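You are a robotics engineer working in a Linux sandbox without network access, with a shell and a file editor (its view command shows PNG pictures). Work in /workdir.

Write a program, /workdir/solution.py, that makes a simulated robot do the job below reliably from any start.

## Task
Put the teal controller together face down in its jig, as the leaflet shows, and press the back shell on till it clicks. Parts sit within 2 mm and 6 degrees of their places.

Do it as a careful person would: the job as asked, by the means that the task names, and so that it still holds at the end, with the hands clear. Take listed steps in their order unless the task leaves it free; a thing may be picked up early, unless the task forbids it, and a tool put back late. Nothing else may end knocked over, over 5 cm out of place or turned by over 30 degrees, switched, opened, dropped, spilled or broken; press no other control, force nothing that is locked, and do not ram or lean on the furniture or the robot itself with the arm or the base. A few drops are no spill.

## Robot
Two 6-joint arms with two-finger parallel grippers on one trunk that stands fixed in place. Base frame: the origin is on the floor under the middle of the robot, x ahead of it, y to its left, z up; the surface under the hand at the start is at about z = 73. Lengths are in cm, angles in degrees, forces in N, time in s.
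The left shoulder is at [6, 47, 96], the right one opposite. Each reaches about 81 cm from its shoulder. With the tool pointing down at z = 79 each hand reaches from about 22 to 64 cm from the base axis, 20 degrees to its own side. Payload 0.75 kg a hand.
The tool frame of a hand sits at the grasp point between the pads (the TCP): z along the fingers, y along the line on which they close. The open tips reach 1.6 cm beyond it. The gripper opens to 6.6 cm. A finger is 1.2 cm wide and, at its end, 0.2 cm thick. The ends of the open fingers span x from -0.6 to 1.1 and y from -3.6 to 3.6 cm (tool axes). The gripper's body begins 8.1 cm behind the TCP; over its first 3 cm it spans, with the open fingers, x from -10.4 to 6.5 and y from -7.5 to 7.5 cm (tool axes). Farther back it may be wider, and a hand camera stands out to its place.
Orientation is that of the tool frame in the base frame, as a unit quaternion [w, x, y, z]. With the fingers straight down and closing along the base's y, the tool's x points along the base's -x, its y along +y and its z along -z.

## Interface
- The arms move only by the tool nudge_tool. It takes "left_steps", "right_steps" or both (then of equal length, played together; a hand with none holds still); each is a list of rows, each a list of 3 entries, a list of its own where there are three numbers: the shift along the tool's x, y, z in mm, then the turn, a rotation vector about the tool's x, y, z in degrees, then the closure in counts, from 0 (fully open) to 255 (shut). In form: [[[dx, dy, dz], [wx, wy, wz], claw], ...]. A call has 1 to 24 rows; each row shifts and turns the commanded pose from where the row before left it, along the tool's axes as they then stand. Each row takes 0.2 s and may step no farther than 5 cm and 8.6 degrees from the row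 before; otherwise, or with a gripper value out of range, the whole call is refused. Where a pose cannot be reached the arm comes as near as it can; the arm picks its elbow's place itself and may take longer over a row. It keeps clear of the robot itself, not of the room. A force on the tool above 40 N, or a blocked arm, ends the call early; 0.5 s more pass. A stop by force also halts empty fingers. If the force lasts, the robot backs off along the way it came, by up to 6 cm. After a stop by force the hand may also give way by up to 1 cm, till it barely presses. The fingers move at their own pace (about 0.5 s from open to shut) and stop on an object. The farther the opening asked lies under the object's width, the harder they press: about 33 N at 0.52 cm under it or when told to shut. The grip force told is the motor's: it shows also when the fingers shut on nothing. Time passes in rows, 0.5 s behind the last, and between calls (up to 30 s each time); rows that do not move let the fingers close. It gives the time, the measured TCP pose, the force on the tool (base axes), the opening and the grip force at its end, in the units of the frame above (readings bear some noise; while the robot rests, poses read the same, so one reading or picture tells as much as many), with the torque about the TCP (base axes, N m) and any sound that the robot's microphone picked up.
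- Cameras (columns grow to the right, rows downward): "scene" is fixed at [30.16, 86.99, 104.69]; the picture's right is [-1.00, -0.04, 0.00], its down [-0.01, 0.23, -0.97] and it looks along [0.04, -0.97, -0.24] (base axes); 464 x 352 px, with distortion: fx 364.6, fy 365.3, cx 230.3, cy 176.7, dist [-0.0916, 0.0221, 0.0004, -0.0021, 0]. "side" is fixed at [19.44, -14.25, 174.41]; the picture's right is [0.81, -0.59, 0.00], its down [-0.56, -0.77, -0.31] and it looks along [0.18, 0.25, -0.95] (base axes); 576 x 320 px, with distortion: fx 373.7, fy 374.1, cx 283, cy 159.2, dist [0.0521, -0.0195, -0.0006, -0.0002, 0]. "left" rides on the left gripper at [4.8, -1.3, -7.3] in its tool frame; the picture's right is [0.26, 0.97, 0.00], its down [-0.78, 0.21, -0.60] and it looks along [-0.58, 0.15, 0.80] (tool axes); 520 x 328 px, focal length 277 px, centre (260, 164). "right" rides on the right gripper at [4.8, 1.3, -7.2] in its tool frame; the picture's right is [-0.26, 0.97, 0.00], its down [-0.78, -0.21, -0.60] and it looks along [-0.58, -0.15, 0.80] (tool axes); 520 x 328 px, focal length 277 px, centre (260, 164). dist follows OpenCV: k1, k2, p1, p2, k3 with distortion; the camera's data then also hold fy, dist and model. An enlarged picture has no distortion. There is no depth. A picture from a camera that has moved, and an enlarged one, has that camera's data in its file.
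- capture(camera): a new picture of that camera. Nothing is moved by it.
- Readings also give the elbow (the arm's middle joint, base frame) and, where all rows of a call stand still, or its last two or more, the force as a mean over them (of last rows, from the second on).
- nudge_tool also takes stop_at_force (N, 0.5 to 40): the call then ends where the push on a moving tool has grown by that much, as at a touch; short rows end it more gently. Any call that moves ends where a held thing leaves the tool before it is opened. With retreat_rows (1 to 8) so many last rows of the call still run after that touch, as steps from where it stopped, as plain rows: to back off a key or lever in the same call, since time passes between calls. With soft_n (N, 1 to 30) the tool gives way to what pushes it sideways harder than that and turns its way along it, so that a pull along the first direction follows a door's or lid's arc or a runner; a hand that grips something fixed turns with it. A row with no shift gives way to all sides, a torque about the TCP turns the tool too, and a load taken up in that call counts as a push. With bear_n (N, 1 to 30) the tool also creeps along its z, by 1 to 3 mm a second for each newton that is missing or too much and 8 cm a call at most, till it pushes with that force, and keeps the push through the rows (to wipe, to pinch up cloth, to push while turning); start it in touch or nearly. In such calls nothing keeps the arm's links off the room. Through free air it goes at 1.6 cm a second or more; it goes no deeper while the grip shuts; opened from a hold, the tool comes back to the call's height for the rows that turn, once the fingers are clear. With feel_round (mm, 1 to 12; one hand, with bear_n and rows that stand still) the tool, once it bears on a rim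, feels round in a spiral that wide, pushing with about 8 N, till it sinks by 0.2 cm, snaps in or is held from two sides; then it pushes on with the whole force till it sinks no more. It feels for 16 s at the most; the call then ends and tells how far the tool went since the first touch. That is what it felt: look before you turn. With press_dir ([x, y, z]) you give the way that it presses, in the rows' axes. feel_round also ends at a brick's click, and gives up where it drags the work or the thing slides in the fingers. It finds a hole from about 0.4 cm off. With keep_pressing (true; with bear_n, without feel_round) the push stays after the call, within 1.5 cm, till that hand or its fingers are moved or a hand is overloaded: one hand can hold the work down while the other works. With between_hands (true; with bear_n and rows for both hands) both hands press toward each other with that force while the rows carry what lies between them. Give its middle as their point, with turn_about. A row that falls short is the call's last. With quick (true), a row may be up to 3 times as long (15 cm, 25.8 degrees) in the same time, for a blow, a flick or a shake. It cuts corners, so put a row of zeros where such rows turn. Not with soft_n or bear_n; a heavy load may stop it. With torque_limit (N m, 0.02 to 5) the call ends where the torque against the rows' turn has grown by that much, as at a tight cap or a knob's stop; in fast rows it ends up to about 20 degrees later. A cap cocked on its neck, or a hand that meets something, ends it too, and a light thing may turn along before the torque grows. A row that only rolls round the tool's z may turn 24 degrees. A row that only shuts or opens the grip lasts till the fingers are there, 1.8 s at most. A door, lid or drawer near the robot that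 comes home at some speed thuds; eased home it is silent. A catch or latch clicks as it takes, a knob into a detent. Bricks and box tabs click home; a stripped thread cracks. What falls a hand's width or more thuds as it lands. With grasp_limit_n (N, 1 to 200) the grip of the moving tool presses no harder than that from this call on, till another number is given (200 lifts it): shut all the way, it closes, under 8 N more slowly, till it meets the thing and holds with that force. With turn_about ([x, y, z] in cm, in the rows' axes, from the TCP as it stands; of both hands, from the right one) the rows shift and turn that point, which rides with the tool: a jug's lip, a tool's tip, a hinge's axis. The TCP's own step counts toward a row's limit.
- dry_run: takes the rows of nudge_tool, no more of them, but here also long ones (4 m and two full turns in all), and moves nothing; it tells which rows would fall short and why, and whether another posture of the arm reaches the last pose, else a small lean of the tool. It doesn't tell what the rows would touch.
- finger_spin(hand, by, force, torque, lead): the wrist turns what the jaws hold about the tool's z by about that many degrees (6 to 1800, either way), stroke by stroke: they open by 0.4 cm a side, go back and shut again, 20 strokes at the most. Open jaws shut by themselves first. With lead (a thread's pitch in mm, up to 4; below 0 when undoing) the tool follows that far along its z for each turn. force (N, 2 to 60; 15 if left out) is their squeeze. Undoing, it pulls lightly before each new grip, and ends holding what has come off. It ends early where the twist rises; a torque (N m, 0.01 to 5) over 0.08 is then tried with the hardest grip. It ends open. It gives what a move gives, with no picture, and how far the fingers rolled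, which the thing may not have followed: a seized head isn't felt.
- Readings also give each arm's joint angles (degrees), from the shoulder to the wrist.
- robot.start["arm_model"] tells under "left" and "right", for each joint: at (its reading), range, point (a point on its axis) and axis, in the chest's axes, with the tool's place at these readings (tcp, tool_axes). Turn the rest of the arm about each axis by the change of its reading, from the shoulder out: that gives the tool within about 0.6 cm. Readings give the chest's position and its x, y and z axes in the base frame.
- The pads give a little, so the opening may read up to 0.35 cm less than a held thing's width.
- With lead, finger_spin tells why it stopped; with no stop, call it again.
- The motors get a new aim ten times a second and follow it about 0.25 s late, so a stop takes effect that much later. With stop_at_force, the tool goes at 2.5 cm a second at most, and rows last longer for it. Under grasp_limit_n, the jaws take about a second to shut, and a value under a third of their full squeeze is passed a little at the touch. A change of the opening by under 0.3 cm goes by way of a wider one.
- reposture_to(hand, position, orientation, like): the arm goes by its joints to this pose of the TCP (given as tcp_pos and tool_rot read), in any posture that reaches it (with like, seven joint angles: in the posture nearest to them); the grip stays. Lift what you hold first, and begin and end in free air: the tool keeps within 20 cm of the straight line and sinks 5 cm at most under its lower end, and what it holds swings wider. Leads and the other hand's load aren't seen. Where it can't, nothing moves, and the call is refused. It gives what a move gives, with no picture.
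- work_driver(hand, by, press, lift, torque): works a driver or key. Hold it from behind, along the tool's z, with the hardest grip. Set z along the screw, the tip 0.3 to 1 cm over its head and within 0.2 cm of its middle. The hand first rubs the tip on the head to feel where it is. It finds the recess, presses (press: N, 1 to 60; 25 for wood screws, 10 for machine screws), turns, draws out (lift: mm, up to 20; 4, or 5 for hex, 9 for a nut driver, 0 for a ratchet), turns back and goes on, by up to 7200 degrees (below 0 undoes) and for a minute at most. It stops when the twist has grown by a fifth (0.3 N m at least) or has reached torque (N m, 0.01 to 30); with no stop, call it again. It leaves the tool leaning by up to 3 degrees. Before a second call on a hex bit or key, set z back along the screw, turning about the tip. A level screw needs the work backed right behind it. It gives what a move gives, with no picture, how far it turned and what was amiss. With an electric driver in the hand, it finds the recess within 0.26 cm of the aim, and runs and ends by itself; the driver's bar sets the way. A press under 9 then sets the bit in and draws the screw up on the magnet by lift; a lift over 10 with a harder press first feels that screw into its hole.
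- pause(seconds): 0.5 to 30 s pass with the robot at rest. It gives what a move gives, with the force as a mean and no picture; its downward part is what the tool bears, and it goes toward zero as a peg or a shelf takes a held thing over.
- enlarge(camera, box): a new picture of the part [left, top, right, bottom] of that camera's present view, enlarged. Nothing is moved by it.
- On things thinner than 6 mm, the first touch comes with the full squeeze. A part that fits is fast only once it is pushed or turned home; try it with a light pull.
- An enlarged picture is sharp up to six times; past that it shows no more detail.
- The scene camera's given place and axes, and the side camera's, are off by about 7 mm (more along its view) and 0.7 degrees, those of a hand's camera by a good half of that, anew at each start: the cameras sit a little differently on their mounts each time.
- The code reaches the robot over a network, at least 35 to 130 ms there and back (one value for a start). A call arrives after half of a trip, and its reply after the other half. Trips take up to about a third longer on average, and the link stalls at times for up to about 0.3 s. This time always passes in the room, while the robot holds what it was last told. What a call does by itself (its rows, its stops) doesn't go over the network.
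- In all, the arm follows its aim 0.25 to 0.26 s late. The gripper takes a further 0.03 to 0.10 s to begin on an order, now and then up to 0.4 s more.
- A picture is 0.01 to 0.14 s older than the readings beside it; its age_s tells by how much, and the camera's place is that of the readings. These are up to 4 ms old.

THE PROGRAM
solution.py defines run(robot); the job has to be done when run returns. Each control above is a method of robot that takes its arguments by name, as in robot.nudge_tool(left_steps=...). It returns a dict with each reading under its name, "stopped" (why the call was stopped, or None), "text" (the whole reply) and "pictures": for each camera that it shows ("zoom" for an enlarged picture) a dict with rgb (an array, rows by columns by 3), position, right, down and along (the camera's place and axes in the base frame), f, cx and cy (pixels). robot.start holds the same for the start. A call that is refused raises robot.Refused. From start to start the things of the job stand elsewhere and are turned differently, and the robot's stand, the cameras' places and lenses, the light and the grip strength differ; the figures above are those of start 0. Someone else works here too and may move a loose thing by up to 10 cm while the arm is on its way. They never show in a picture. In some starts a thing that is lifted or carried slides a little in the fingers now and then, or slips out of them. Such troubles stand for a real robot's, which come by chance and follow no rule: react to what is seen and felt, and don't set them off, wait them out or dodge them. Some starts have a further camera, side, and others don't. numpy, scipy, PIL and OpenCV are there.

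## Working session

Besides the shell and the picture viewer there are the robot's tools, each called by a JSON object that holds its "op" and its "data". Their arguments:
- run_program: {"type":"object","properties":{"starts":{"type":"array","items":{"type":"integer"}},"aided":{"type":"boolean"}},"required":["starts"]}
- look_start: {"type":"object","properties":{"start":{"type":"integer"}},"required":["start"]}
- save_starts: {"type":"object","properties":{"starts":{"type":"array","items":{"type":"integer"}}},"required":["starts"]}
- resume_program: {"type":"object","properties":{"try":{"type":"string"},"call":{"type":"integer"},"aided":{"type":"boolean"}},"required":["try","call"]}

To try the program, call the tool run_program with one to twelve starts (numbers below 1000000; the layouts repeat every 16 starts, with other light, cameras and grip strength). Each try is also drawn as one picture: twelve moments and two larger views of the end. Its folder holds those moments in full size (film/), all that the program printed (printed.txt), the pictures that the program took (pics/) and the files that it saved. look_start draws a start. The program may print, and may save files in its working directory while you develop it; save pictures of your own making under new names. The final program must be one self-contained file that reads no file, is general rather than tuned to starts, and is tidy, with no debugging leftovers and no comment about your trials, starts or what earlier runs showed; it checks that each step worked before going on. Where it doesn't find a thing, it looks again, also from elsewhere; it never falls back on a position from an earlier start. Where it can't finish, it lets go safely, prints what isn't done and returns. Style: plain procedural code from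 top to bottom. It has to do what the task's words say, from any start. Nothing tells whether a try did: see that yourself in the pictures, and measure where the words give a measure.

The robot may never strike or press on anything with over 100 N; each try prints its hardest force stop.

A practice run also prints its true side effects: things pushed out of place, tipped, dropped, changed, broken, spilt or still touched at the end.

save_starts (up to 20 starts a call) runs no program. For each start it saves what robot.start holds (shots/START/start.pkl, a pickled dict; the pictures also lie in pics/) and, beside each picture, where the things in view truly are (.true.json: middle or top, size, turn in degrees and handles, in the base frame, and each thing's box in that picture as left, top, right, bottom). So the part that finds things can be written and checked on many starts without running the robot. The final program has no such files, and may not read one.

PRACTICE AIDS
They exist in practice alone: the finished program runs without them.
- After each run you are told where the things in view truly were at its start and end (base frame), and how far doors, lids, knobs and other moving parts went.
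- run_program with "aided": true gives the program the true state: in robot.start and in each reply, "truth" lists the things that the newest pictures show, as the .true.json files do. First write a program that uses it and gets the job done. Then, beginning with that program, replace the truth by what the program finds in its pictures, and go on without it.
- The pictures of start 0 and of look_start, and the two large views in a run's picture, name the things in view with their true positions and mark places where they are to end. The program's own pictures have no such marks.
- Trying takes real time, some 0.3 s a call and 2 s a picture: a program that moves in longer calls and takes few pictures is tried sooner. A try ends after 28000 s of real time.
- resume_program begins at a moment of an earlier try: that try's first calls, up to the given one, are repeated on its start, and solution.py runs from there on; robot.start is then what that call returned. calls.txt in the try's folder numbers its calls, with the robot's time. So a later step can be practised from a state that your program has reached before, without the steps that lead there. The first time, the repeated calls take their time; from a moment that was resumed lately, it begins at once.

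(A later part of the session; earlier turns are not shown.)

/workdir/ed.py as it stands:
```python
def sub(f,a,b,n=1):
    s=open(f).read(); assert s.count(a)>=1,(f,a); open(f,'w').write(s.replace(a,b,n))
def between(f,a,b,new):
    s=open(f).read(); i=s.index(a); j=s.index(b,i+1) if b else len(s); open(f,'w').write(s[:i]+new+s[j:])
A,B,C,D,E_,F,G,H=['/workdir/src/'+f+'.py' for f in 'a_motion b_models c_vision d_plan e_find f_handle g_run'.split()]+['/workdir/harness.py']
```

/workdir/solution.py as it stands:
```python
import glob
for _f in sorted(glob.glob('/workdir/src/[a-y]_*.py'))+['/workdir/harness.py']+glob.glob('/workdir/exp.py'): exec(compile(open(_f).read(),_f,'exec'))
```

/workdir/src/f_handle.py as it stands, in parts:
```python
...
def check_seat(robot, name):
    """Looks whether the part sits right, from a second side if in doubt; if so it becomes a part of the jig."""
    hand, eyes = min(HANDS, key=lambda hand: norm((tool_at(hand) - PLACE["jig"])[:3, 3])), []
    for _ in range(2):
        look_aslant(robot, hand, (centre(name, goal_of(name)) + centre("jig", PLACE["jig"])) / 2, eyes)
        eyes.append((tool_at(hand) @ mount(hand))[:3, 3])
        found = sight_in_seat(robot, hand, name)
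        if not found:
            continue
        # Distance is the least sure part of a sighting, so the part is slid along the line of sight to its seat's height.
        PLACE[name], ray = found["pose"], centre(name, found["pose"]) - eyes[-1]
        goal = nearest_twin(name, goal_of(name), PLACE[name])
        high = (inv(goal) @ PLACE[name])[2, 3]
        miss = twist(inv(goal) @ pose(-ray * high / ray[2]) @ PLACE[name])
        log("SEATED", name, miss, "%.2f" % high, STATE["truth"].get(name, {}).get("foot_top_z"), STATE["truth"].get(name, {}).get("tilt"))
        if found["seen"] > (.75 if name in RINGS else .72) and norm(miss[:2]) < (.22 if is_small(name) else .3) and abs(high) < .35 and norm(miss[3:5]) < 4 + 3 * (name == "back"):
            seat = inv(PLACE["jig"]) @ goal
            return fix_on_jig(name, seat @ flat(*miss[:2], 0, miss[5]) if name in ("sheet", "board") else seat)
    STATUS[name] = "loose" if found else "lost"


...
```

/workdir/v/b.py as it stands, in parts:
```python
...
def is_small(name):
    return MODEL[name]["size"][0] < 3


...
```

```bash
cd /workdir; python3 build.py; cat build.py; wc -l solution.py; sed -n 1,30p solution.py; cat src/c_vision.py; python3 -m pyflakes solution.py 2>&1 | head; grep -n "log(\|trace(\|shown(\|checkpoint(\|STATE\|truth\|open(" solution.py; awk 'length>150' solution.py | wc -l
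```

```text
2106 lines; longest 179
import glob,re,ast,sys
src=open('/workdir/head.txt').read()
for f in sorted(glob.glob('/workdir/src/[a-y]_*.py')):
    t=open(f).read()
    src+=('\n' if t.startswith('\n') else '')+t
lines=[l for l in src.split('\n') if not re.match(r'\s*(log|trace|shown|checkpoint)\(',l)]
src=re.sub(r'\n{4,}','\n\n\n','\n'.join(lines))
ast.parse(src)
assert not re.search(r'\b(STATE|log\(|trace\(|shown\(|checkpoint)',src.replace('np.log(','').replace('np.trace(','')),'dev leftovers'
open(sys.argv[1] if len(sys.argv)>1 else '/workdir/solution.py','w').write(src)
print(len(src.split('\n')),'lines; longest',max(map(len,src.split('\n'))))
2105 solution.py
"""Puts the teal controller together face down in its jig and presses the back shell on till it clicks.

The hands' cameras survey the mat and calibrate the arms against the jig. Each part is then found by its edges
and colours, picked up, felt into its seat and checked there, in the leaflet's order. Lengths are in cm, angles
in degrees, and poses are 4 x 4 matrices in the base frame.
"""
import itertools
import re
from contextlib import suppress

import cv2
import numpy as np

inv, norm = np.linalg.inv, np.linalg.norm
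HANDS = ("left", "right")
RAD = np.pi / 180


# ---------------------------------------------------------------- geometry

def turn(v):
    """Rotation matrix of a rotation vector in degrees."""
    return cv2.Rodrigues(np.array(v, float) * RAD)[0]


def turn_of(R):
    """Rotation vector, in degrees, of a rotation matrix."""
    s = np.array([R[2, 1] - R[1, 2], R[0, 2] - R[2, 0], R[1, 0] - R[0, 1]]) / 2
    c = (np.trace(R) - 1) / 2
    if c < -0.99:

# ---------------------------------------------------------------- seeing

WIDTH, HEIGHT = 520, 328
# colour: (its hue, the spread of that, the saturation at which it begins to count)
HUES = {"teal": (172, 20, .14), "green": (130, 28, .14), "orange": (21, 11, .14), "yellow": (44, 11, .14),
        "amber": (40, 14, .14), "purple": (285, 30, .06), "wood": (33, 18, .14)}
COLOURS = list(HUES) + ["white", "dark"]


def nominal_mount(hand):
    s = -1 if hand == "left" else 1
    right, along = np.array([-.256 * s, .96668, 0]), np.array([-.5768, -.15275 * s, .80248])
    M = pose((4.835, 1.279 * s, -7.259))
    M[:3, :3] = np.c_[right, np.cross(along, right), along]
    return M


def mount(hand):
    return nominal_mount(hand) @ pose(ARM[hand]["cal"][12:15], ARM[hand]["cal"][15:])


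def camera(view):
    return tool_at(view["hand"], view["q"]) @ mount(view["hand"])


def pixels(view, C):
    """Picture positions of points in the camera's frame."""
    return view["centre"] + view["f"] * C[..., :2] / np.maximum(C[..., 2:], .5)


def wide_view(hand):
    return dict(hand=hand, f=ARM[hand]["focal"], centre=np.array([WIDTH, HEIGHT]) / 2, q=ARM[hand]["q"])


def unhidden(view):
    """Mask of the picture's parts that the fingers leave free."""
    mask = np.ones((HEIGHT, WIDTH), np.uint8)
    to_camera = inv(mount(view["hand"]))
    for side in (1, -1):
        finger = np.vstack([finger_section(z, view["opening"], side) for z in (1.6, -5.5)])
        y = view["opening"] / 2
        root = [[x, side * (y + dy), z] for x, z in ((2.25, -3.6), (3.1, -5.9), (-2, -5.9)) for dy in (.5, 4)]
        for solid in (finger, root):
            hull = cv2.convexHull(np.clip(pixels(view, apply(to_camera, solid)), -2e4, 2e4).astype(np.int32))
            cv2.fillConvexPoly(mask, hull, 0)
    margin = int(3 + view["f"] * .004)
    return cv2.erode(mask, np.ones((2 * margin + 1,) * 2), borderValue=0)


def denoised(rgb):
    """The picture with its grain smoothed away wherever nothing stands out from that."""
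    image = np.array(rgb, np.float32)
    grey = image.mean(2)
    grain = np.median(abs(grey[:, 4:] + grey[:, :-4] - 2 * grey[:, 2:-2])) / 1.54
    mean = cv2.GaussianBlur(image, (0, 0), 1.5)
    variance = (cv2.GaussianBlur(image ** 2, (0, 0), 1.5) - mean ** 2).mean(2, keepdims=True)
    return mean + (image - mean) * np.clip(1 - grain ** 2 / (abs(variance) + 1e-3), 0, 1)


def snap(robot, hand, points=None, margin=12):
    """A picture of the hand's camera, enlarged around the given points of the room if there are any."""
    arm = ARM[hand]
    zoom = 1
    if points is not None:
        wide = wide_view(hand)
        u = np.clip(pixels(wide, apply(inv(camera(wide)), points)), 0, (WIDTH, HEIGHT))
        zoom = np.clip(min((WIDTH, HEIGHT) / (np.ptp(u, axis=0) + 2 * margin)), 1, 6)
        half = np.array([WIDTH, HEIGHT]) / zoom / 2
        middle = np.clip((u.min(0) + u.max(0)) / 2, half, (WIDTH, HEIGHT) - half)
    if zoom > 1.1:
        picture = robot.enlarge(camera=hand, box=[round(v) for v in np.r_[middle - half, middle + half]])["pictures"]["zoom"]
    else:
        picture = robot.capture(camera=hand)["pictures"][hand]
    # The picture's own place is a fresher reading of the joints, but lies a steady bit off the tool's.
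    T = pose(picture["position"])
    T[:3, :3] = np.c_[picture["right"], picture["down"], picture["along"]]
    T = T @ inv(nominal_mount(hand))
    if arm["fresh"]:
        arm["shifts"].append(T[:3, 3] - chain(hand, arm["q"])[0][:3, 3])
    T[:3, 3] -= np.median(arm["shifts"], 0)
    arm["q"], arm["fresh"] = joints_for(hand, base_error(hand, arm["cal"]) @ T) + arm["cal"][:6], False
    view = dict(hand=hand, q=arm["q"].copy(), opening=arm["opening"], f=picture["f"],
                centre=np.array([picture["cx"], picture["cy"]]), image=denoised(picture["rgb"]))
    view["free"] = unhidden(view)
    return view


def hide_load(view):
    """Takes what the hand holds out of the view's free part."""
    arm = ARM[view["hand"]]
    u = pixels(view, apply(inv(mount(view["hand"])) @ arm["held"], MODEL[arm["load"]]["skin"]))
    hull = cv2.convexHull(np.clip(u, -2e4, 2e4).astype(np.int32))
    cv2.fillConvexPoly(view["free"], hull, 0)
    cv2.polylines(view["free"], [hull], True, 0, int(4 + view["f"] * .025))


def blocked(m, P, eye):
    """Which of the points P the thing m hides from the eye, both in its own frame."""
    ray = (eye - P) / norm(eye - P, axis=1)[:, None] + 1e-9
    ends = np.stack([(m["size"] * [-1, -1, 0] - P) / ray, (m["size"] - P) / ray])
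    near, far = np.maximum(ends.min(0).max(1), .05), ends.max(0).min(1)
    hit = np.flatnonzero(far > near)
    t = near[hit, None] + np.minimum(far - near, 5)[hit, None] * np.linspace(0, 1, 50)
    Q = P[hit, None] + ray[hit, None] * t[..., None]
    j, i = np.moveaxis(((Q[..., :2] + m["size"][:2] + .1) * CELLS).astype(int), -1, 0)
    out = np.zeros(len(P), bool)
    out[hit] = ((Q[..., 2] < m["high"][i, j] - .01) & (Q[..., 2] > m["low"][i, j] + .01)).any(1)
    return out


def edge_points(m, eye, step):
    """Points on the edges that show from the eye, and the edges' directions, in the thing's frame."""
    edges = m["edges"]
    for r, z0, z1 in m["drums"]:
        a = np.arctan2(eye[1], eye[0]) + np.array([1, -1]) * np.arccos(min(1, r / (norm(eye[:2]) + 1e-9)))
        edges = np.r_[edges, posts(r * np.c_[np.cos(a), np.sin(a)], z0, z1)]
    span = edges[:, 1] - edges[:, 0]
    length = norm(span, axis=1)
    way = span / (length[:, None] + 1e-9)
    along = np.arange(step / 2, length.sum(), step)
    k = np.searchsorted(length.cumsum(), along)
    P, way = edges[k, 1] - way[k] * (length.cumsum()[k] - along)[:, None], way[k]
    ray = (eye - P) / norm(eye - P, axis=1)[:, None]
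    shows = abs((ray * way).sum(1)) < .97
    if "high" in m:
        shows &= ~blocked(m, P, eye)
    return P[shows], way[shows]


def in_sight(view, C, covers):
    """Which points of the camera's frame are in the picture and hidden neither by fingers nor by covers."""
    u = np.clip(pixels(view, C), 0, (WIDTH - 1, HEIGHT - 1)).astype(int)
    good = (view["free"][u[:, 1], u[:, 0]] > 0) & (C[:, 2] > 1)
    for name, T in covers:
        good &= ~blocked(MODEL[name], apply(inv(T), C), inv(T)[:3, 3])
    return good


def edges_across(image, u, normal, reach):
    """Offsets and strengths (0 to 1) of the sharp edges met along each normal."""
    steps = np.arange(-reach - 4, reach + 5)
    line = 0
    for aside in (-1.5, 0, 1.5):
        q = (u[:, None] + normal[:, None] * steps[:, None] + aside * normal[:, None, ::-1] * [1, -1] - .5).astype(np.float32)
        line = line + cv2.remap(image, q[..., 0], q[..., 1], cv2.INTER_LINEAR, borderMode=cv2.BORDER_REPLICATE) / 3
    slope, drift = (line[:, 5:-3] - line[:, 3:-5]) / 2, (line[:, 8:] - line[:, :-8]) / 8
    size = norm(slope, axis=2)
    sharp = (norm(slope - drift, axis=2) / ((line[:, 5:-3] + line[:, 3:-5]).mean(2) / 2 + 20))[:, 1:-1]
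    before, here, after = size[:, :-2], size[:, 1:-1], size[:, 2:]
    peak = (here >= before) & (here > after)
    fine = .5 * (before - after) / np.minimum(before - 2 * here + after, -1e-6)
    return steps[5:-5] + peak * fine, peak * sharp ** 2 / (sharp ** 2 + .05 ** 2)


def fit(view, m, T0, slack, doubt, covers=()):
    """Lays the model's edges on the picture's, beginning at the pose T0 in the camera's frame.

    slack: how far T0 may be off (cm, degrees, own axes); doubt: the same in the picture (cm).
    Returns the pose, how well its edges were seen (0.35 to 1), the share of them in sight and the fit's information.
    """
    T, scale = T0, view["f"] / norm(T0[:3, 3])
    prior = 1 / np.array(slack, float) ** 2
    widths = np.geomspace(max(1.5, min(doubt * scale, 14)), 1, 5)
    for n, width in enumerate(np.r_[np.repeat(widths, 2), 1]):
        if n % 4 == 0:
            P, way = edge_points(m, inv(T)[:3, 3], max(3.5 / scale, norm(np.diff(m["edges"], axis=1), axis=2).sum() / 700))
            good = in_sight(view, apply(T, P), covers)
            if good.sum() < 12:
                return T0, 0, 0, np.zeros((6, 6))
            P, way = P[good], way[good]
        C = apply(T, P)
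        u = pixels(view, C)
        normal = (pixels(view, apply(T, P + way * .01)) - u)[:, ::-1] * [1, -1]
        normal /= norm(normal, axis=1)[:, None] + 1e-9
        offsets, strengths = edges_across(view["image"], u, normal, int(3 * width) + 3)
        pull = strengths * np.exp(-.5 * (offsets / width) ** 2)
        total = pull.sum(1)
        weight = total / (total + .15)
        row = (np.c_[normal, -(normal * C[:, :2]).sum(1) / C[:, 2]] * view["f"] / C[:, 2:]) @ T[:3, :3]
        J = np.c_[row, np.cross(P, row) * RAD]
        JW = J.T * weight / (width ** 2 * max(1, len(P) / 150))
        gradient = JW @ ((pull * offsets).sum(1) / (total + 1e-9)) - prior * twist(inv(T0) @ T)
        step = np.linalg.solve(JW @ J + np.diag(prior), gradient)
        T = T @ pose(step[:3], step[3:])
    return T, np.maximum(weight, .35).mean(), good.mean(), JW @ J


def colour_maps(image):
    """How much each pixel has of each of COLOURS."""
    hue, saturation, _ = cv2.split(cv2.cvtColor(np.maximum(image, 0) + 4, cv2.COLOR_RGB2HSV))
    maps = [np.clip((saturation - pale) / (pale + .1), 0, 1) * np.exp(-(wrap(hue - middle) / width) ** 2)
            for middle, width, pale in HUES.values()]
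    return maps + [np.log(image.min(2) + 12) / .6, -np.log(image.max(2) + 12) / .6]


def paint_score(m, mean_of):
    """How well the colours suit the model; mean_of(colour, points) averages a colour map."""
    return sum(np.clip(mean_of(colour, inside) - mean_of(colour, outside), -.5, .8) / .8
               for colour, inside, outside in m["paints"]) / len(m["paints"])


def paint_match(view, m, T, covers=()):
    def mean_of(colour, P):
        C = apply(T, P)
        good = in_sight(view, C, covers)
        u = np.clip(pixels(view, C[good] if good.any() else C), 0, (WIDTH - 1, HEIGHT - 1)).astype(int)
        return view["colours"][COLOURS.index(colour)][u[:, 1], u[:, 0]].mean()

    if "colours" not in view:
        view["colours"] = colour_maps(cv2.GaussianBlur(view["image"], (0, 0), 1) * ARM[view["hand"]]["balance"])
    return paint_score(m, mean_of)


def top_view(views, middle, span, cell, shiny=False):
    """Edge maps (eight directions) and colour maps of the views as seen from above.

    They lie on the level plane through middle and reach span (x, y) from it. shiny: a view counts less where it glares.
    """
    half = np.ceil(np.array(span) / cell).astype(int)
    corner, level, fine = middle[:2] - (half + .5) * cell, middle[2], 3
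    total = np.zeros((8 + len(COLOURS), *(2 * half[::-1] + 1)), np.float32)
    weights = np.zeros_like(total[0])

    def project(view, first, last, fine):
        X, Y = np.meshgrid(*[corner[k] + (np.arange(first[k] * fine, last[k] * fine) + .5) * cell / fine for k in (0, 1)])
        C = apply(inv(camera(view)), np.dstack([X, Y, X * 0 + level]))
        u = (pixels(view, C) - .5).astype(np.float32)
        steep = (camera(view)[2, 3] - level) / norm(C, axis=2)
        return u, (cv2.remap(view["free"], u, None, cv2.INTER_NEAREST) * (C[..., 2] > 1) * (steep > .3)).astype(np.float32), steep

    for view in views:
        _, free, steep = project(view, (0, 0), 2 * half + 1, 1)
        weight = (free * steep ** 10).astype(np.float32)
        j, i, w, h = cv2.boundingRect((weight > weight.max() * (.03 if len(views) > 1 else 0)).astype(np.uint8))
        if w == 0:
            continue
        blur = .4 * view["f"] * cell / fine * steep[free > 0].max() / (camera(view)[2, 3] - level)
        u, free, _ = project(view, (j, i), (j + w, i + h), fine)
        top = cv2.remap(cv2.GaussianBlur(view["image"], (0, 0), max(blur, .5)) * ARM[view["hand"]]["balance"],
                        u, None, cv2.INTER_LINEAR, borderMode=cv2.BORDER_REPLICATE)
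        sharp = cv2.GaussianBlur(top, (0, 0), .7) - .8 * cv2.GaussianBlur(top, (0, 0), 3)
        gx, gy = (cv2.Sobel(sharp, -1, *d) / (8 * (top.mean(2, keepdims=True) + 20)) for d in ((1, 0), (0, 1)))
        xx, yy, xy = (gx * gx).sum(2), (gy * gy).sum(2), (gx * gy).sum(2)
        maps = []
        for a in np.arange(8, dtype=np.float32) * np.pi / 4:
            energy = np.maximum((xx - yy) * np.cos(a) + 2 * xy * np.sin(a) - .4 * (xx + yy), 0)
            maps.append(2 * cv2.dilate(energy / (energy + .025 ** 2) * free, None))
        part = np.s_[..., i:i + h, j:j + w]
        glare = cv2.resize((top.min(2) > 210).astype(np.float32), (w, h), interpolation=cv2.INTER_AREA)
        weight[part] *= 1 - .9 * shiny * cv2.dilate(glare, np.ones((5, 5)))
        total[part] += [cv2.resize(M, (w, h), interpolation=cv2.INTER_AREA) * weight[part] for M in maps + colour_maps(top)]
        weights[part] += weight[part]
    total /= weights + np.float32(1e-12)
    for k, M in enumerate(total):
        if k < 8:
            M[:] = cv2.GaussianBlur(M, (0, 0), .7) - cv2.GaussianBlur(M, (0, 0), 5)
        elif weights.any():
            M[weights == 0] = np.median(M[weights > 0])
    eye = camera(views[0])[:3, 3] if len(views) == 1 else np.r_[middle[:2], 900]
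    return dict(maps=total, corner=corner, level=level, cell=cell, eye=eye)


def scan(top, m, guesses, reach, taken=(), keep=1):
    """Slides each guessed pose by up to reach (x, y) over a top view. Returns the best (score, pose) pairs.

    taken: (name, pose) of things on whose ground it isn't looked for.
    """
    M, cell, eye = top["maps"], top["cell"], top["eye"]
    steps = np.ceil(np.array(reach) / cell).astype(int)

    def on_plane(Q):
        return (eye + (Q - eye) * (top["level"] - eye[2]) / (Q[:, 2:] - eye[2]))[:, :2]

    def mean_over(channels, Q):
        first = np.clip(((on_plane(Q) - top["corner"]) / cell).astype(int) - steps, 0, M.shape[:0:-1] - 2 * steps - 1)
        return sum(M[k, i:i + 2 * steps[1] + 1, j:j + 2 * steps[0] + 1] for k, (j, i) in zip(channels, first)) / max(len(Q), 1)

    shifts = np.dstack(np.meshgrid(*[np.arange(-s, s + 1) * cell for s in steps]))
    best, which = np.full(shifts.shape[:2], -9.), np.zeros(shifts.shape[:2], int)
    for n, T in enumerate(guesses):
        P, way = edge_points(m, apply(inv(T), eye), max(cell * .7, norm(np.diff(m["edges"], axis=1), axis=2).sum() / 220))
        d = on_plane(apply(T, P + way * .01)) - on_plane(apply(T, P))
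        score = mean_over(np.round(np.arctan2(d[:, 0], -d[:, 1]) / np.pi * 8).astype(int) % 8, apply(T, P))
        score = (1 - m["painted"]) * score + m["painted"] * paint_score(m, lambda c, Q: mean_over([8 + COLOURS.index(c)] * len(Q), apply(T, Q)))
        which[score > best], best = n, np.maximum(score, best)
    for name, T in taken:
        local = apply(inv(T), np.dstack([guesses[0][:2, 3] + shifts, np.full(best.shape, T[2, 3])]))
        best[(abs(local[..., :2]) < MODEL[name]["size"][:2] + .3).all(2)] = -9
    found = []
    for _ in range(keep):
        i, j = np.unravel_index(best.argmax(), best.shape)
        if best[i, j] > 0:
            found.append((best[i, j], pose((*shifts[i, j], 0)) @ guesses[which[i, j]]))
        best[norm(shifts - shifts[i, j], axis=2) < min(m["size"][1], max(reach) / 4 + .2)] = -9
    return found


# ---------------------------------------------------------------- calibration
# Per arm: six joint offsets, the shoulder's offset and the camera's offset on its mount.

CAL_SPREAD = np.array([2.5] * 6 + [.5, .5, 1, .6, .6, .6] + [.3] * 3 + [.6] * 3)
SIGHTINGS = []      # (hand, joint readings, spot or None for the fingers, pose in the camera's frame, information)
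SPOTS = []          # [pose, height it rests at, name] of things while they lay still


def note_sighting(view, spot, T, information):
    floor = np.diag(np.array([.02, .02, .03, .12, .12, .08]) ** 2)
    SIGHTINGS.append((view["hand"], view["q"], spot, T, inv(inv(information + np.eye(6) * 1e-6) + floor)))


def calibrate(rounds=2):
    """Finds the offsets that make all sightings agree, with the things lying level at their heights."""
    first = {hand: 18 * k for k, hand in enumerate(HANDS)}
    for n in range(rounds):
        A, b = np.zeros((36 + 6 * len(SPOTS),) * 2), np.zeros(36 + 6 * len(SPOTS))
        terms = [(first[hand] + np.arange(18), np.eye(18), -ARM[hand]["cal"], np.diag(CAL_SPREAD ** -2.)) for hand in HANDS]
        for k, (T, height, _) in enumerate(SPOTS):
            level = turn_of(T[:3, :3].T @ turn([0, 0, yaw_of(T)]))
            terms.append((36 + 6 * k + np.arange(6), np.eye(6), np.r_[0, 0, height - T[2, 3], level], np.diag([1e-4, 1e-4, 400, 40, 40, 1e-4])))
        for hand, q, spot, T, information in SIGHTINGS:
            cal, J = ARM[hand]["cal"], np.zeros((6, 24))
            J[:, 12:18] = adjoint(inv(T))
            if spot is None:
                miss, spot = twist(inv(mount(hand) @ T)), 0
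            else:
                tool = chain(hand, q + cal[:6])[0]
                seen = tool @ mount(hand) @ T
                J[:, :6] = np.kron(np.eye(2), seen[:3, :3].T) @ jacobian(hand, q + cal[:6], seen[:3, 3])
                J[:, 6:12], J[:, 18:] = adjoint(inv(seen) @ pose(SHOULDER[hand])), -np.eye(6)
                miss = twist(inv(base_error(hand, cal) @ seen) @ SPOTS[spot][0])
            outlier = miss @ information @ miss / (25 * 30 ** max(0, rounds - n - 2))
            columns = np.r_[first[hand] + np.arange(18), 36 + 6 * spot + np.arange(6)][:len(b) - 18]
            terms.append((columns, J[:, :len(columns)], miss, information / (1 + outlier)))
        for columns, J, miss, information in terms:
            A[np.ix_(columns, columns)] += J.T @ information @ J
            b[columns] += J.T @ information @ miss
        step = np.linalg.solve(A, b)
        for hand in HANDS:
            ARM[hand]["cal"] = ARM[hand]["cal"] + step[first[hand]:first[hand] + 18]
        for spot, x in zip(SPOTS, step[36:].reshape(-1, 6)):
            spot[0] = spot[0] @ pose(x[:3], x[3:])
python3.13: No module named pyflakes
29:    c = (np.trace(R) - 1) / 2
709:    return maps + [np.log(image.min(2) + 12) / .6, -np.log(image.max(2) + 12) / .6]
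1281:    light, masks = np.log(view["image"].max(2)[zone] + 12), masks[:, zone]
1
```

```bash
cd /workdir; python3 - <<'E'
from ed import *
sub(F,'''        if found["seen"] > (.75 if name in RINGS else .72) and norm(miss[:2]) < (.22 if is_small(name) else .3) and abs(high) < .35 and norm(miss[3:5]) < 4 + 3 * (name == "back"):
''','''        centred = norm(miss[:2]) < (.22 if is_small(name) else .3)
        down = abs(high) < .35 and norm(miss[3:5]) < (7 if name == "back" else 4)
        if found["seen"] > (.75 if name in RINGS else .72) and centred and down:
''',1)
E
python3 build.py; cp solution.py built_v2.py; python3 -c "
import runpy; g=runpy.run_path('solution.py'); print('ok',len(g))"; ls exp.py
```

```text
2108 lines; longest 148
ok 237
ls: cannot access 'exp.py': No such file or directory
```

{"op": "run_program", "data": {"starts": [160,161,162,163,167,168,170,171,172,173,174,175]}}

```text
start 160: the program ran to its end; ended at 797 s after 495 calls; force stops 0; side effects: none; picture: runs/051_start160/film.png
truly, at the start (base frame, cm): controller jig middle [47.0, 4.0, 74.5], turned -90.0 degrees; front shell middle [44.4, 31.7, 74.5], turned 12.0 degrees; orange pad button middle [35.9, -4.3, 74.2], turned -67.0 degrees; white pad button middle [31.4, 29.3, 74.2], turned 97.0 degrees; purple pad button middle [28.7, -2.8, 74.2], turned 150.0 degrees; yellow pad button middle [34.7, 34.8, 74.2], turned -3.0 degrees; direction key middle [29.8, 6.6, 74.2], turned 160.0 degrees; rubber key sheet middle [35.5, 6.0, 74.7], turned -94.0 degrees; main board middle [52.5, -15.5, 74.8], turned -97.0 degrees; pouch battery middle [47.5, -29.1, 74.0], turned 110.0 degrees; vibration motor middle [42.6, -21.5, 74.1], turned 112.0 degrees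; back shell middle [31.0, -19.7, 74.5], turned -66.0 degrees; project mat middle [43.0, 4.0, 73.7], turned -90.0 degrees; controller leaflet middle [71.7, 10.6, 86.3], turned -93.0 degrees
truly, at the end (base frame, cm): controller jig middle [46.9, 3.9, 74.5], turned -90.0 degrees; front shell middle [46.9, 4.0, 75.6], turned -90.0 degrees; direction key middle [46.9, 0.0, 74.9], turned 180.0 degrees; rubber key sheet middle [46.9, 3.9, 75.8], turned -90.0 degrees; main board middle [46.9, 3.9, 76.3], turned -90.0 degrees; pouch battery middle [47.0, 8.0, 76.6], turned -90.0 degrees; vibration motor middle [46.9, -0.2, 76.7], turned -91.0 degrees; back shell middle [46.9, 4.0, 76.7], turned -90.0 degrees
The controller is put together and its back shell has clicked home.

start 161: the program ran to its end; ended at 722 s after 484 calls; force stops 0; side effects: none; picture: runs/051_start161/film.png
truly, at the start (base frame, cm): controller jig middle [57.6, 23.3, 74.5], turned -83.0 degrees; front shell middle [58.8, 44.4, 74.5], turned -95.0 degrees; orange pad button middle [33.7, 29.0, 74.2], turned -47.0 degrees; white pad button middle [32.9, 16.0, 74.2], turned -56.0 degrees; purple pad button middle [48.2, 34.0, 74.2], turned 85.0 degrees; yellow pad button middle [44.1, 34.2, 74.2], turned -111.0 degrees; direction key middle [46.6, 21.6, 74.2], turned 85.0 degrees; rubber key sheet middle [40.5, 21.0, 74.7], turned -94.0 degrees; main board middle [57.5, -0.5, 74.8], turned -97.0 degrees; pouch battery middle [50.0, -13.4, 74.0], turned 87.0 degrees; vibration motor middle [42.7, 9.7, 74.1], turned -14.0 degrees; back shell middle [40.9, -5.8, 74.5], turned 120.0 degrees; project mat middle [48.0, 19.0, 73.7], turned -90.0 degrees; controller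 leaflet middle [77.4, 27.2, 86.3], turned -93.0 degrees
truly, at the end (base frame, cm): controller jig middle [57.2, 23.5, 74.5], turned -83.0 degrees; front shell middle [57.1, 23.5, 75.6], turned -83.0 degrees; orange pad button middle [56.5, 28.7, 74.9], turned -35.0 degrees; white pad button middle [57.8, 27.6, 74.9], turned -144.0 degrees; yellow pad button middle [55.4, 27.3, 74.9], turned 161.0 degrees; direction key middle [57.6, 19.5, 74.9], turned 97.0 degrees; rubber key sheet middle [57.1, 23.4, 75.8], turned -83.0 degrees; main board middle [57.1, 23.4, 76.3], turned -83.0 degrees; pouch battery middle [56.6, 27.4, 76.6], turned -84.0 degrees; vibration motor middle [57.6, 19.2, 76.7], turned -83.0 degrees; back shell middle [57.1, 23.5, 76.7], turned 97.0 degrees; project mat middle [48.0, 19.0, 73.7], turned -90.0 degrees
The controller is put together and its back shell has clicked home.

start 162: the program ran to its end; ended at 1174 s after 783 calls; force stops 0; side effects: none; picture: runs/051_start162/film.png
truly, at the start (base frame, cm): controller jig middle [56.7, -6.2, 74.5], turned 107.0 degrees; front shell middle [56.6, 15.8, 74.5], turned -176.0 degrees; orange pad button middle [45.8, 22.4, 74.2], turned 78.0 degrees; white pad button middle [51.3, 7.6, 74.2], turned 149.0 degrees; purple pad button middle [44.5, 2.7, 74.2], turned -37.0 degrees; yellow pad button middle [30.1, 9.7, 73.6], turned 91.0 degrees; direction key middle [44.8, 14.2, 74.2], turned 93.0 degrees; rubber key sheet middle [40.5, -9.0, 74.7], turned -94.0 degrees; main board middle [57.5, -30.5, 74.8], turned -97.0 degrees; pouch battery middle [50.2, -20.8, 74.0], turned 85.0 degrees; vibration motor middle [53.0, -44.1, 74.1], turned -168.0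 degrees; back shell middle [35.6, -27.7, 74.5], turned 95.0 degrees; project mat middle [48.0, -11.0, 73.7], turned -90.0 degrees
truly, at the end (base frame, cm): controller jig middle [53.4, -7.9, 74.5], turned 91.0 degrees; front shell middle [53.4, -7.9, 75.6], turned -89.0 degrees; orange pad button middle [53.3, -2.7, 74.9], turned 168.0 degrees; white pad button middle [54.6, -3.9, 74.9], turned 52.0 degrees; purple pad button middle [53.4, -5.1, 74.9], turned -60.0 degrees; yellow pad button middle [52.1, -3.9, 74.9], turned -30.0 degrees; direction key middle [53.6, -11.9, 74.9], turned -178.0 degrees; rubber key sheet middle [53.5, -7.9, 75.8], turned -88.0 degrees; main board middle [53.5, -8.0, 76.3], turned -88.0 degrees; pouch battery middle [53.4, -4.0, 76.6], turned -88.0 degrees; vibration motor middle [53.6, -12.1, 76.7], turned -88.0 degrees; back shell middle [53.4, -7.9, 76.7], turned -89.0 degrees; project mat middle [48.0, -11.0, 73.7], turned -90.0 degrees
The controller is put together and its back shell has clicked home.

start 163: the program ran to its end; ended at 948 s after 639 calls; force stops 0; side effects: none; picture: runs/051_start163/film.png
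truly, at the start (base frame, cm): controller jig middle [52.0, -6.0, 74.5], turned -90.0 degrees; front shell middle [57.5, 13.0, 74.5], turned -84.0 degrees; orange pad button middle [35.8, 22.0, 74.2], turned 168.0 degrees; white pad button middle [50.4, 19.7, 74.2], turned -149.0 degrees; purple pad button middle [38.1, 28.6, 74.2], turned 75.0 degrees; yellow pad button middle [36.3, 6.2, 74.2], turned 23.0 degrees; direction key middle [31.6, -8.5, 74.1], turned -84.0 degrees; rubber key sheet middle [40.5, -4.0, 74.7], turned -94.0 degrees; main board middle [57.5, -25.5, 74.8], turned -97.0 degrees; pouch battery middle [60.1, -6.5, 74.0], turned -31.0 degrees; vibration motor middle [36.3, -14.4, 74.1], turned -36.0 degrees; back shell middle [49.6, -32.1, 74.5], turned -91.0 degrees; project mat middle [48.0, -6.0, 73.7], turned -90.0 degrees
truly, at the end (base frame, cm): controller jig middle [49.5, -4.3, 74.5], turned -90.0 degrees; front shell middle [49.4, -4.3, 75.6], turned -90.0 degrees; yellow pad button middle [48.1, -0.3, 74.9], turned 14.0 degrees; direction key middle [49.5, -8.3, 74.9], turned -180.0 degrees; rubber key sheet middle [49.5, -4.3, 75.8], turned -90.0 degrees; main board middle [49.5, -4.3, 76.3], turned -90.0 degrees; pouch battery middle [49.4, -0.3, 76.6], turned -90.0 degrees; vibration motor middle [49.5, -8.6, 76.7], turned -89.0 degrees; back shell middle [49.4, -4.3, 76.7], turned -90.0 degrees
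The controller is put together and its back shell has clicked home.

start 167: the program ran to its end; ended at 800 s after 540 calls; force stops 0; side effects: none; picture: runs/051_start167/film.png
truly, at the start (base frame, cm): controller jig middle [47.0, -11.0, 74.5], turned -90.0 degrees; front shell middle [34.2, 23.2, 74.5], turned -49.0 degrees; orange pad button middle [44.0, 12.5, 74.2], turned 53.0 degrees; white pad button middle [29.5, -12.8, 74.2], turned -178.0 degrees; purple pad button middle [39.2, -17.5, 74.2], turned 168.0 degrees; yellow pad button middle [40.6, 1.4, 74.2], turned 24.0 degrees; direction key middle [32.4, 8.9, 74.2], turned 47.0 degrees; rubber key sheet middle [35.5, -9.0, 74.7], turned -94.0 degrees; main board middle [52.5, -30.5, 74.8], turned -97.0 degrees; pouch battery middle [42.9, -40.6, 74.0], turned -34.0 degrees; vibration motor middle [28.6, -31.6, 74.1], turned -152.0 degrees; back shell middle [41.3, -29.1, 74.5], turned -95.0 degrees; project mat middle [43.0, -11.0, 73.7], turned -90.0 degrees; controller leaflet middle [72.6, -12.1, 86.3], turned -94.0 degrees; orange t-shirt middle [73.6, -46.7, 76.2], its own corners (two of the hem, then the upper outer ends) [[74.0, -54.6, 73.1], [73.2, -47.4, 73.1], [83.4, -41.8, 73.1], [65.9, -52.2, 73.1]], the middle of its top edge [75.8, -38.3, 73.5], 20% lying open
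truly, at the end (base frame, cm): controller jig middle [47.0, -11.0, 74.5], turned -90.0 degrees; front shell middle [46.9, -11.0, 75.6], turned -90.0 degrees; yellow pad button middle [45.6, -7.0, 74.9], turned -29.0 degrees; direction key middle [46.9, -15.1, 74.9], turned 90.0 degrees; rubber key sheet middle [46.9, -11.1, 75.8], turned -90.0 degrees; main board middle [46.9, -11.1, 76.3], turned -90.0 degrees; pouch battery middle [46.8, -7.2, 76.6], turned -90.0 degrees; vibration motor middle [46.8, -15.3, 76.7], turned -91.0 degrees; back shell middle [46.9, -11.0, 76.7], turned -90.0 degrees; project mat middle [43.0, -11.0, 73.7], turned -90.0 degrees
The controller is put together and its back shell has clicked home.

start 168: the program ran to its end; ended at 1201 s after 774 calls; force stops 0; side effects: none; picture: runs/051_start168/film.png
truly, at the start (base frame, cm): controller jig middle [54.2, -7.6, 74.5], turned 94.0 degrees; front shell middle [51.4, 22.8, 74.5], turned 41.0 degrees; orange pad button middle [46.1, -3.9, 74.2], turned -81.0 degrees; white pad button middle [34.5, 13.7, 74.2], turned 157.0 degrees; purple pad button middle [36.2, -19.7, 74.2], turned -44.0 degrees; yellow pad button middle [61.5, -4.5, 74.2], turned 95.0 degrees; direction key middle [55.4, 9.9, 74.2], turned 92.0 degrees; rubber key sheet middle [40.5, -4.0, 74.7], turned -94.0 degrees; main board middle [57.5, -25.5, 74.8], turned -97.0 degrees; pouch battery middle [50.2, 8.9, 74.0], turned 163.0 degrees; vibration motor middle [36.7, -14.8, 74.1], turned -57.0 degrees; back shell middle [37.2, -31.3, 74.5], turned -142.0 degrees; project mat middle [48.0, -6.0, 73.7], turned -90.0 degrees; controller leaflet middle [76.3, -4.1, 86.3], turned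 -90.0 degrees
truly, at the end (base frame, cm): controller jig middle [54.0, -7.7, 74.5], turned 94.0 degrees; front shell middle [54.0, -7.7, 75.6], turned -86.0 degrees; orange pad button middle [53.7, -2.4, 74.9], turned -105.0 degrees; white pad button middle [55.0, -3.6, 74.9], turned 95.0 degrees; purple pad button middle [53.9, -4.9, 74.9], turned -153.0 degrees; yellow pad button middle [52.5, -3.8, 74.9], turned 170.0 degrees; direction key middle [54.4, -11.6, 74.9], turned 4.0 degrees; rubber key sheet middle [54.0, -7.6, 75.8], turned -86.0 degrees; main board middle [54.1, -7.7, 76.3], turned -86.0 degrees; pouch battery middle [53.8, -3.8, 76.6], turned -86.0 degrees; vibration motor middle [54.4, -11.9, 76.7], turned -86.0 degrees; back shell middle [54.0, -7.7, 76.7], turned 94.0 degrees
The controller is put together and its back shell has clicked home.

start 170: the program ran to its end; ended at 1173 s after 779 calls; force stops 1, the hardest at 40 N; side effects: none; picture: runs/051_start170/film.png
truly, at the start (base frame, cm): controller jig middle [54.8, -7.6, 74.5], turned -80.0 degrees; front shell middle [58.7, 10.7, 74.5], turned -102.0 degrees; orange pad button middle [45.8, -23.0, 74.2], turned 25.0 degrees; white pad button middle [32.3, -0.4, 74.2], turned -69.0 degrees; purple pad button middle [36.1, 19.2, 74.2], turned 28.0 degrees; yellow pad button middle [30.1, -4.1, 73.6], turned -104.0 degrees; direction key middle [46.1, 18.3, 74.2], turned -17.0 degrees; rubber key sheet middle [40.5, -4.0, 74.7], turned -94.0 degrees; main board middle [57.5, -25.5, 74.8], turned -97.0 degrees; pouch battery middle [36.1, 5.7, 74.0], turned 148.0 degrees; vibration motor middle [50.1, -36.9, 74.1], turned -61.0 degrees; back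 shell middle [39.7, -34.6, 74.5], turned 88.0 degrees; project mat middle [48.0, -6.0, 73.7], turned -90.0 degrees
truly, at the end (base frame, cm): controller jig middle [51.8, -9.4, 74.5], turned -90.0 degrees; front shell middle [51.8, -9.4, 75.6], turned -90.0 degrees; orange pad button middle [51.9, -4.2, 74.9], turned 6.0 degrees; white pad button middle [53.1, -5.5, 74.9], turned -147.0 degrees; purple pad button middle [51.8, -6.6, 74.9], turned 105.0 degrees; yellow pad button middle [50.5, -5.4, 74.9], turned 105.0 degrees; direction key middle [51.8, -13.4, 74.9], turned 0.0 degrees; rubber key sheet middle [51.9, -9.4, 75.8], turned -90.0 degrees; main board middle [51.9, -9.4, 76.3], turned -90.0 degrees; pouch battery middle [51.9, -5.4, 76.6], turned -90.0 degrees; vibration motor middle [51.8, -13.6, 76.7], turned -90.0 degrees; back shell middle [51.8, -9.4, 76.7], turned 90.0 degrees
The controller is put together and its back shell has clicked home.

start 171: the program ran to its end; ended at 1125 s after 748 calls; force stops 0; side effects: none; picture: runs/051_start171/film.png
truly, at the start (base frame, cm): controller jig middle [57.0, -6.0, 74.5], turned -90.0 degrees; front shell middle [54.9, 23.4, 74.5], turned 102.0 degrees; orange pad button middle [39.4, 20.6, 74.2], turned -97.0 degrees; white pad button middle [44.3, 24.3, 74.2], turned 74.0 degrees; purple pad button middle [40.7, -6.8, 74.2], turned 171.0 degrees; yellow pad button middle [66.9, -12.8, 74.2], turned 106.0 degrees; direction key middle [45.6, 5.5, 74.2], turned 6.0 degrees; rubber key sheet middle [45.5, -4.0, 74.7], turned -94.0 degrees; main board middle [62.5, -25.5, 74.8], turned -97.0 degrees; pouch battery middle [38.5, -16.8, 74.0], turned -49.0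 degrees; vibration motor middle [44.7, -35.4, 74.1], turned 46.0 degrees; back shell middle [44.9, -28.5, 74.5], turned -177.0 degrees; project mat middle [53.0, -6.0, 73.7], turned -90.0 degrees
truly, at the end (base frame, cm): controller jig middle [54.3, -7.7, 74.5], turned -95.0 degrees; front shell middle [54.5, -7.8, 76.0], turned -93.0 degrees; orange pad button middle [54.8, -2.5, 75.1], turned -15.0 degrees; white pad button middle [55.9, -3.9, 75.3], turned -39.0 degrees; purple pad button middle [54.6, -5.1, 75.2], turned 86.0 degrees; yellow pad button middle [53.5, -3.8, 75.0], turned 108.0 degrees; direction key middle [54.3, -11.8, 75.4], turned -3.0 degrees; rubber key sheet middle [57.8, -9.5, 76.2], turned -95.0 degrees; main board middle [62.5, -25.5, 74.8], turned -97.0 degrees; pouch battery middle [38.5, -16.8, 74.0], turned -49.0 degrees; vibration motor middle [44.7, -35.4, 74.1], turned 46.0 degrees; back shell middle [44.9, -28.5, 74.5], turned -177.0 degrees
Not done: the back shell hasn't clicked home. Parts that aren't in: sheet, board, battery, motor, back

start 172: the program ran to its end; ended at 680 s after 462 calls; force stops 0; side effects: none; picture: runs/051_start172/film.png
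truly, at the start (base frame, cm): controller jig middle [46.3, 4.2, 74.5], turned -102.0 degrees; front shell middle [44.8, 25.2, 74.5], turned 101.0 degrees; orange pad button middle [27.8, -11.8, 74.2], turned -142.0 degrees; white pad button middle [37.2, 13.3, 74.2], turned -153.0 degrees; purple pad button middle [52.2, 17.9, 74.2], turned 13.0 degrees; yellow pad button middle [30.2, 17.2, 74.2], turned -177.0 degrees; direction key middle [55.8, 0.2, 74.2], turned -23.0 degrees; rubber key sheet middle [35.5, -4.0, 74.7], turned -94.0 degrees; main board middle [52.5, -25.5, 74.8], turned -97.0 degrees; pouch battery middle [51.3, -35.5, 74.0], turned -118.0 degrees; vibration motor middle [35.2, -15.3, 74.1], turned -108.0 degrees; back shell middle [33.7, -30.0, 74.5], turned -162.0 degrees; project mat middle [43.0, -6.0, 73.7], turned -90.0 degrees
truly, at the end (base frame, cm): controller jig middle [46.3, 4.2, 74.5], turned -102.0 degrees; front shell middle [46.2, 4.2, 75.6], turned -102.0 degrees; orange pad button middle [47.3, 9.3, 74.9], turned -148.0 degrees; white pad button middle [48.3, 7.9, 74.9], turned 116.0 degrees; purple pad button middle [46.8, 6.9, 74.9], turned 25.0 degrees; yellow pad button middle [45.8, 8.4, 74.9], turned 79.0 degrees; direction key middle [45.5, 0.3, 74.9], turned -102.0 degrees; rubber key sheet middle [46.3, 4.2, 75.8], turned -102.0 degrees; main board middle [46.3, 4.2, 76.3], turned -102.0 degrees; pouch battery middle [47.1, 8.1, 76.6], turned -102.0 degrees; vibration motor middle [45.4, 0.1, 76.7], turned -102.0 degrees; back shell middle [46.2, 4.2, 76.7], turned 78.0 degrees
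The controller is put together and its back shell has clicked home.

start 173: the program ran to its end; ended at 1095 s after 752 calls; force stops 0; side effects: none; picture: runs/051_start173/film.png
truly, at the start (base frame, cm): controller jig middle [52.0, -11.0, 74.5], turned -90.0 degrees; front shell middle [57.5, 8.0, 74.5], turned -84.0 degrees; orange pad button middle [42.0, 12.3, 74.2], turned 21.0 degrees; white pad button middle [32.3, 17.8, 74.2], turned -54.0 degrees; purple pad button middle [32.4, 12.9, 74.2], turned 43.0 degrees; yellow pad button middle [44.3, 17.9, 74.2], turned -122.0 degrees; direction key middle [31.5, 3.4, 74.0], turned -101.0 degrees; rubber key sheet middle [40.5, -9.0, 74.7], turned -94.0 degrees; main board middle [57.5, -30.5, 74.8], turned -97.0 degrees; pouch battery middle [52.5, -40.6, 74.0], turned 158.0 degrees; vibration motor middle [44.7, -42.3, 74.1], turned 116.0 degrees; back shell middle [34.8, -33.6, 74.5], turned 87.0 degrees; project mat middle [48.0, -11.0, 73.7], turned -90.0 degrees
truly, at the end (base frame, cm): controller jig middle [51.9, -11.1, 74.5], turned -90.0 degrees; front shell middle [51.9, -11.0, 75.6], turned -90.0 degrees; orange pad button middle [51.9, -5.8, 74.9], turned 73.0 degrees; purple pad button middle [51.9, -8.2, 74.9], turned 53.0 degrees; direction key middle [51.9, -15.0, 74.9], turned 0.0 degrees; rubber key sheet middle [51.9, -11.1, 75.8], turned -89.0 degrees; main board middle [51.9, -11.1, 76.3], turned -89.0 degrees; pouch battery middle [51.9, -7.1, 76.6], turned -89.0 degrees; vibration motor middle [52.0, -15.2, 76.7], turned -89.0 degrees; back shell middle [51.9, -11.0, 76.7], turned -90.0 degrees; project mat middle [48.0, -11.0, 73.7], turned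 -90.0 degrees
The controller is put together and its back shell has clicked home.

start 174: the program ran to its end; ended at 943 s after 616 calls; force stops 0; side effects: none; picture: runs/051_start174/film.png
truly, at the start (base frame, cm): controller jig middle [52.0, -1.0, 74.5], turned -90.0 degrees; front shell middle [42.8, 31.0, 74.5], turned -172.0 degrees; orange pad button middle [60.0, 26.0, 74.2], turned 94.0 degrees; white pad button middle [32.7, -3.0, 74.2], turned 24.0 degrees; purple pad button middle [41.0, -8.4, 74.2], turned 117.0 degrees; yellow pad button middle [50.0, 21.0, 74.2], turned -77.0 degrees; direction key middle [32.9, 21.5, 74.2], turned -155.0 degrees; rubber key sheet middle [40.5, 1.0, 74.7], turned -94.0 degrees; main board middle [57.5, -20.5, 74.8], turned -97.0 degrees; pouch battery middle [46.5, -17.0, 74.0], turned 20.0 degrees; vibration motor middle [64.4, -25.1, 74.0], turned -38.0 degrees; back shell middle [54.4, -33.3, 74.5], turned 163.0 degrees; project mat middle [48.0, -1.0, 73.7], turned -90.0 degrees
truly, at the end (base frame, cm): controller jig middle [51.8, -1.2, 74.5], turned -90.0 degrees; front shell middle [51.7, -1.2, 75.6], turned -90.0 degrees; direction key middle [51.7, -5.2, 74.9], turned -180.0 degrees; rubber key sheet middle [51.7, -1.3, 75.8], turned -88.0 degrees; main board middle [51.7, -1.3, 76.3], turned -90.0 degrees; pouch battery middle [51.7, 2.7, 76.6], turned -91.0 degrees; vibration motor middle [51.7, -5.5, 76.7], turned -90.0 degrees; back shell middle [51.7, -1.2, 76.7], turned -90.0 degrees
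The controller is put together and its back shell has clicked home.

start 175: the program ran to its end; ended at 798 s after 539 calls; force stops 0; side effects: none; picture: runs/051_start175/film.png
truly, at the start (base frame, cm): controller jig middle [52.0, -1.0, 74.5], turned -90.0 degrees; front shell middle [57.5, 18.0, 74.5], turned -84.0 degrees; orange pad button middle [38.1, 24.9, 74.2], turned 166.0 degrees; white pad button middle [45.6, 27.1, 74.2], turned 87.0 degrees; purple pad button middle [42.8, 10.1, 74.2], turned 100.0 degrees; yellow pad button middle [51.9, 28.1, 74.2], turned -19.0 degrees; direction key middle [31.3, -1.6, 74.0], turned -29.0 degrees; rubber key sheet middle [40.5, 1.0, 74.7], turned -94.0 degrees; main board middle [57.5, -20.5, 74.8], turned -97.0 degrees; pouch battery middle [40.3, -28.4, 74.0], turned 107.0 degrees; vibration motor middle [38.1, -8.4, 74.1], turned -19.0 degrees; back shell middle [38.5, -17.2, 74.5], turned -161.0 degrees; project mat middle [48.0, -1.0, 73.7], turned -90.0 degrees
truly, at the end (base frame, cm): controller jig middle [51.8, -1.1, 74.5], turned -90.0 degrees; front shell middle [51.8, -1.0, 75.6], turned -90.0 degrees; orange pad button middle [51.9, 4.2, 74.9], turned 4.0 degrees; white pad button middle [53.1, 3.0, 74.9], turned 11.0 degrees; purple pad button middle [51.9, 1.7, 74.9], turned -168.0 degrees; direction key middle [51.9, -5.0, 74.9], turned 180.0 degrees; rubber key sheet middle [51.9, -1.0, 75.8], turned -90.0 degrees; main board middle [51.8, -1.0, 76.3], turned -91.0 degrees; pouch battery middle [51.9, 3.0, 76.6], turned -91.0 degrees; vibration motor middle [51.8, -5.2, 76.7], turned -91.0 degrees; back shell middle [51.8, -1.0, 76.7], turned 90.0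 degrees
The controller is put together and its back shell has clicked home.
```

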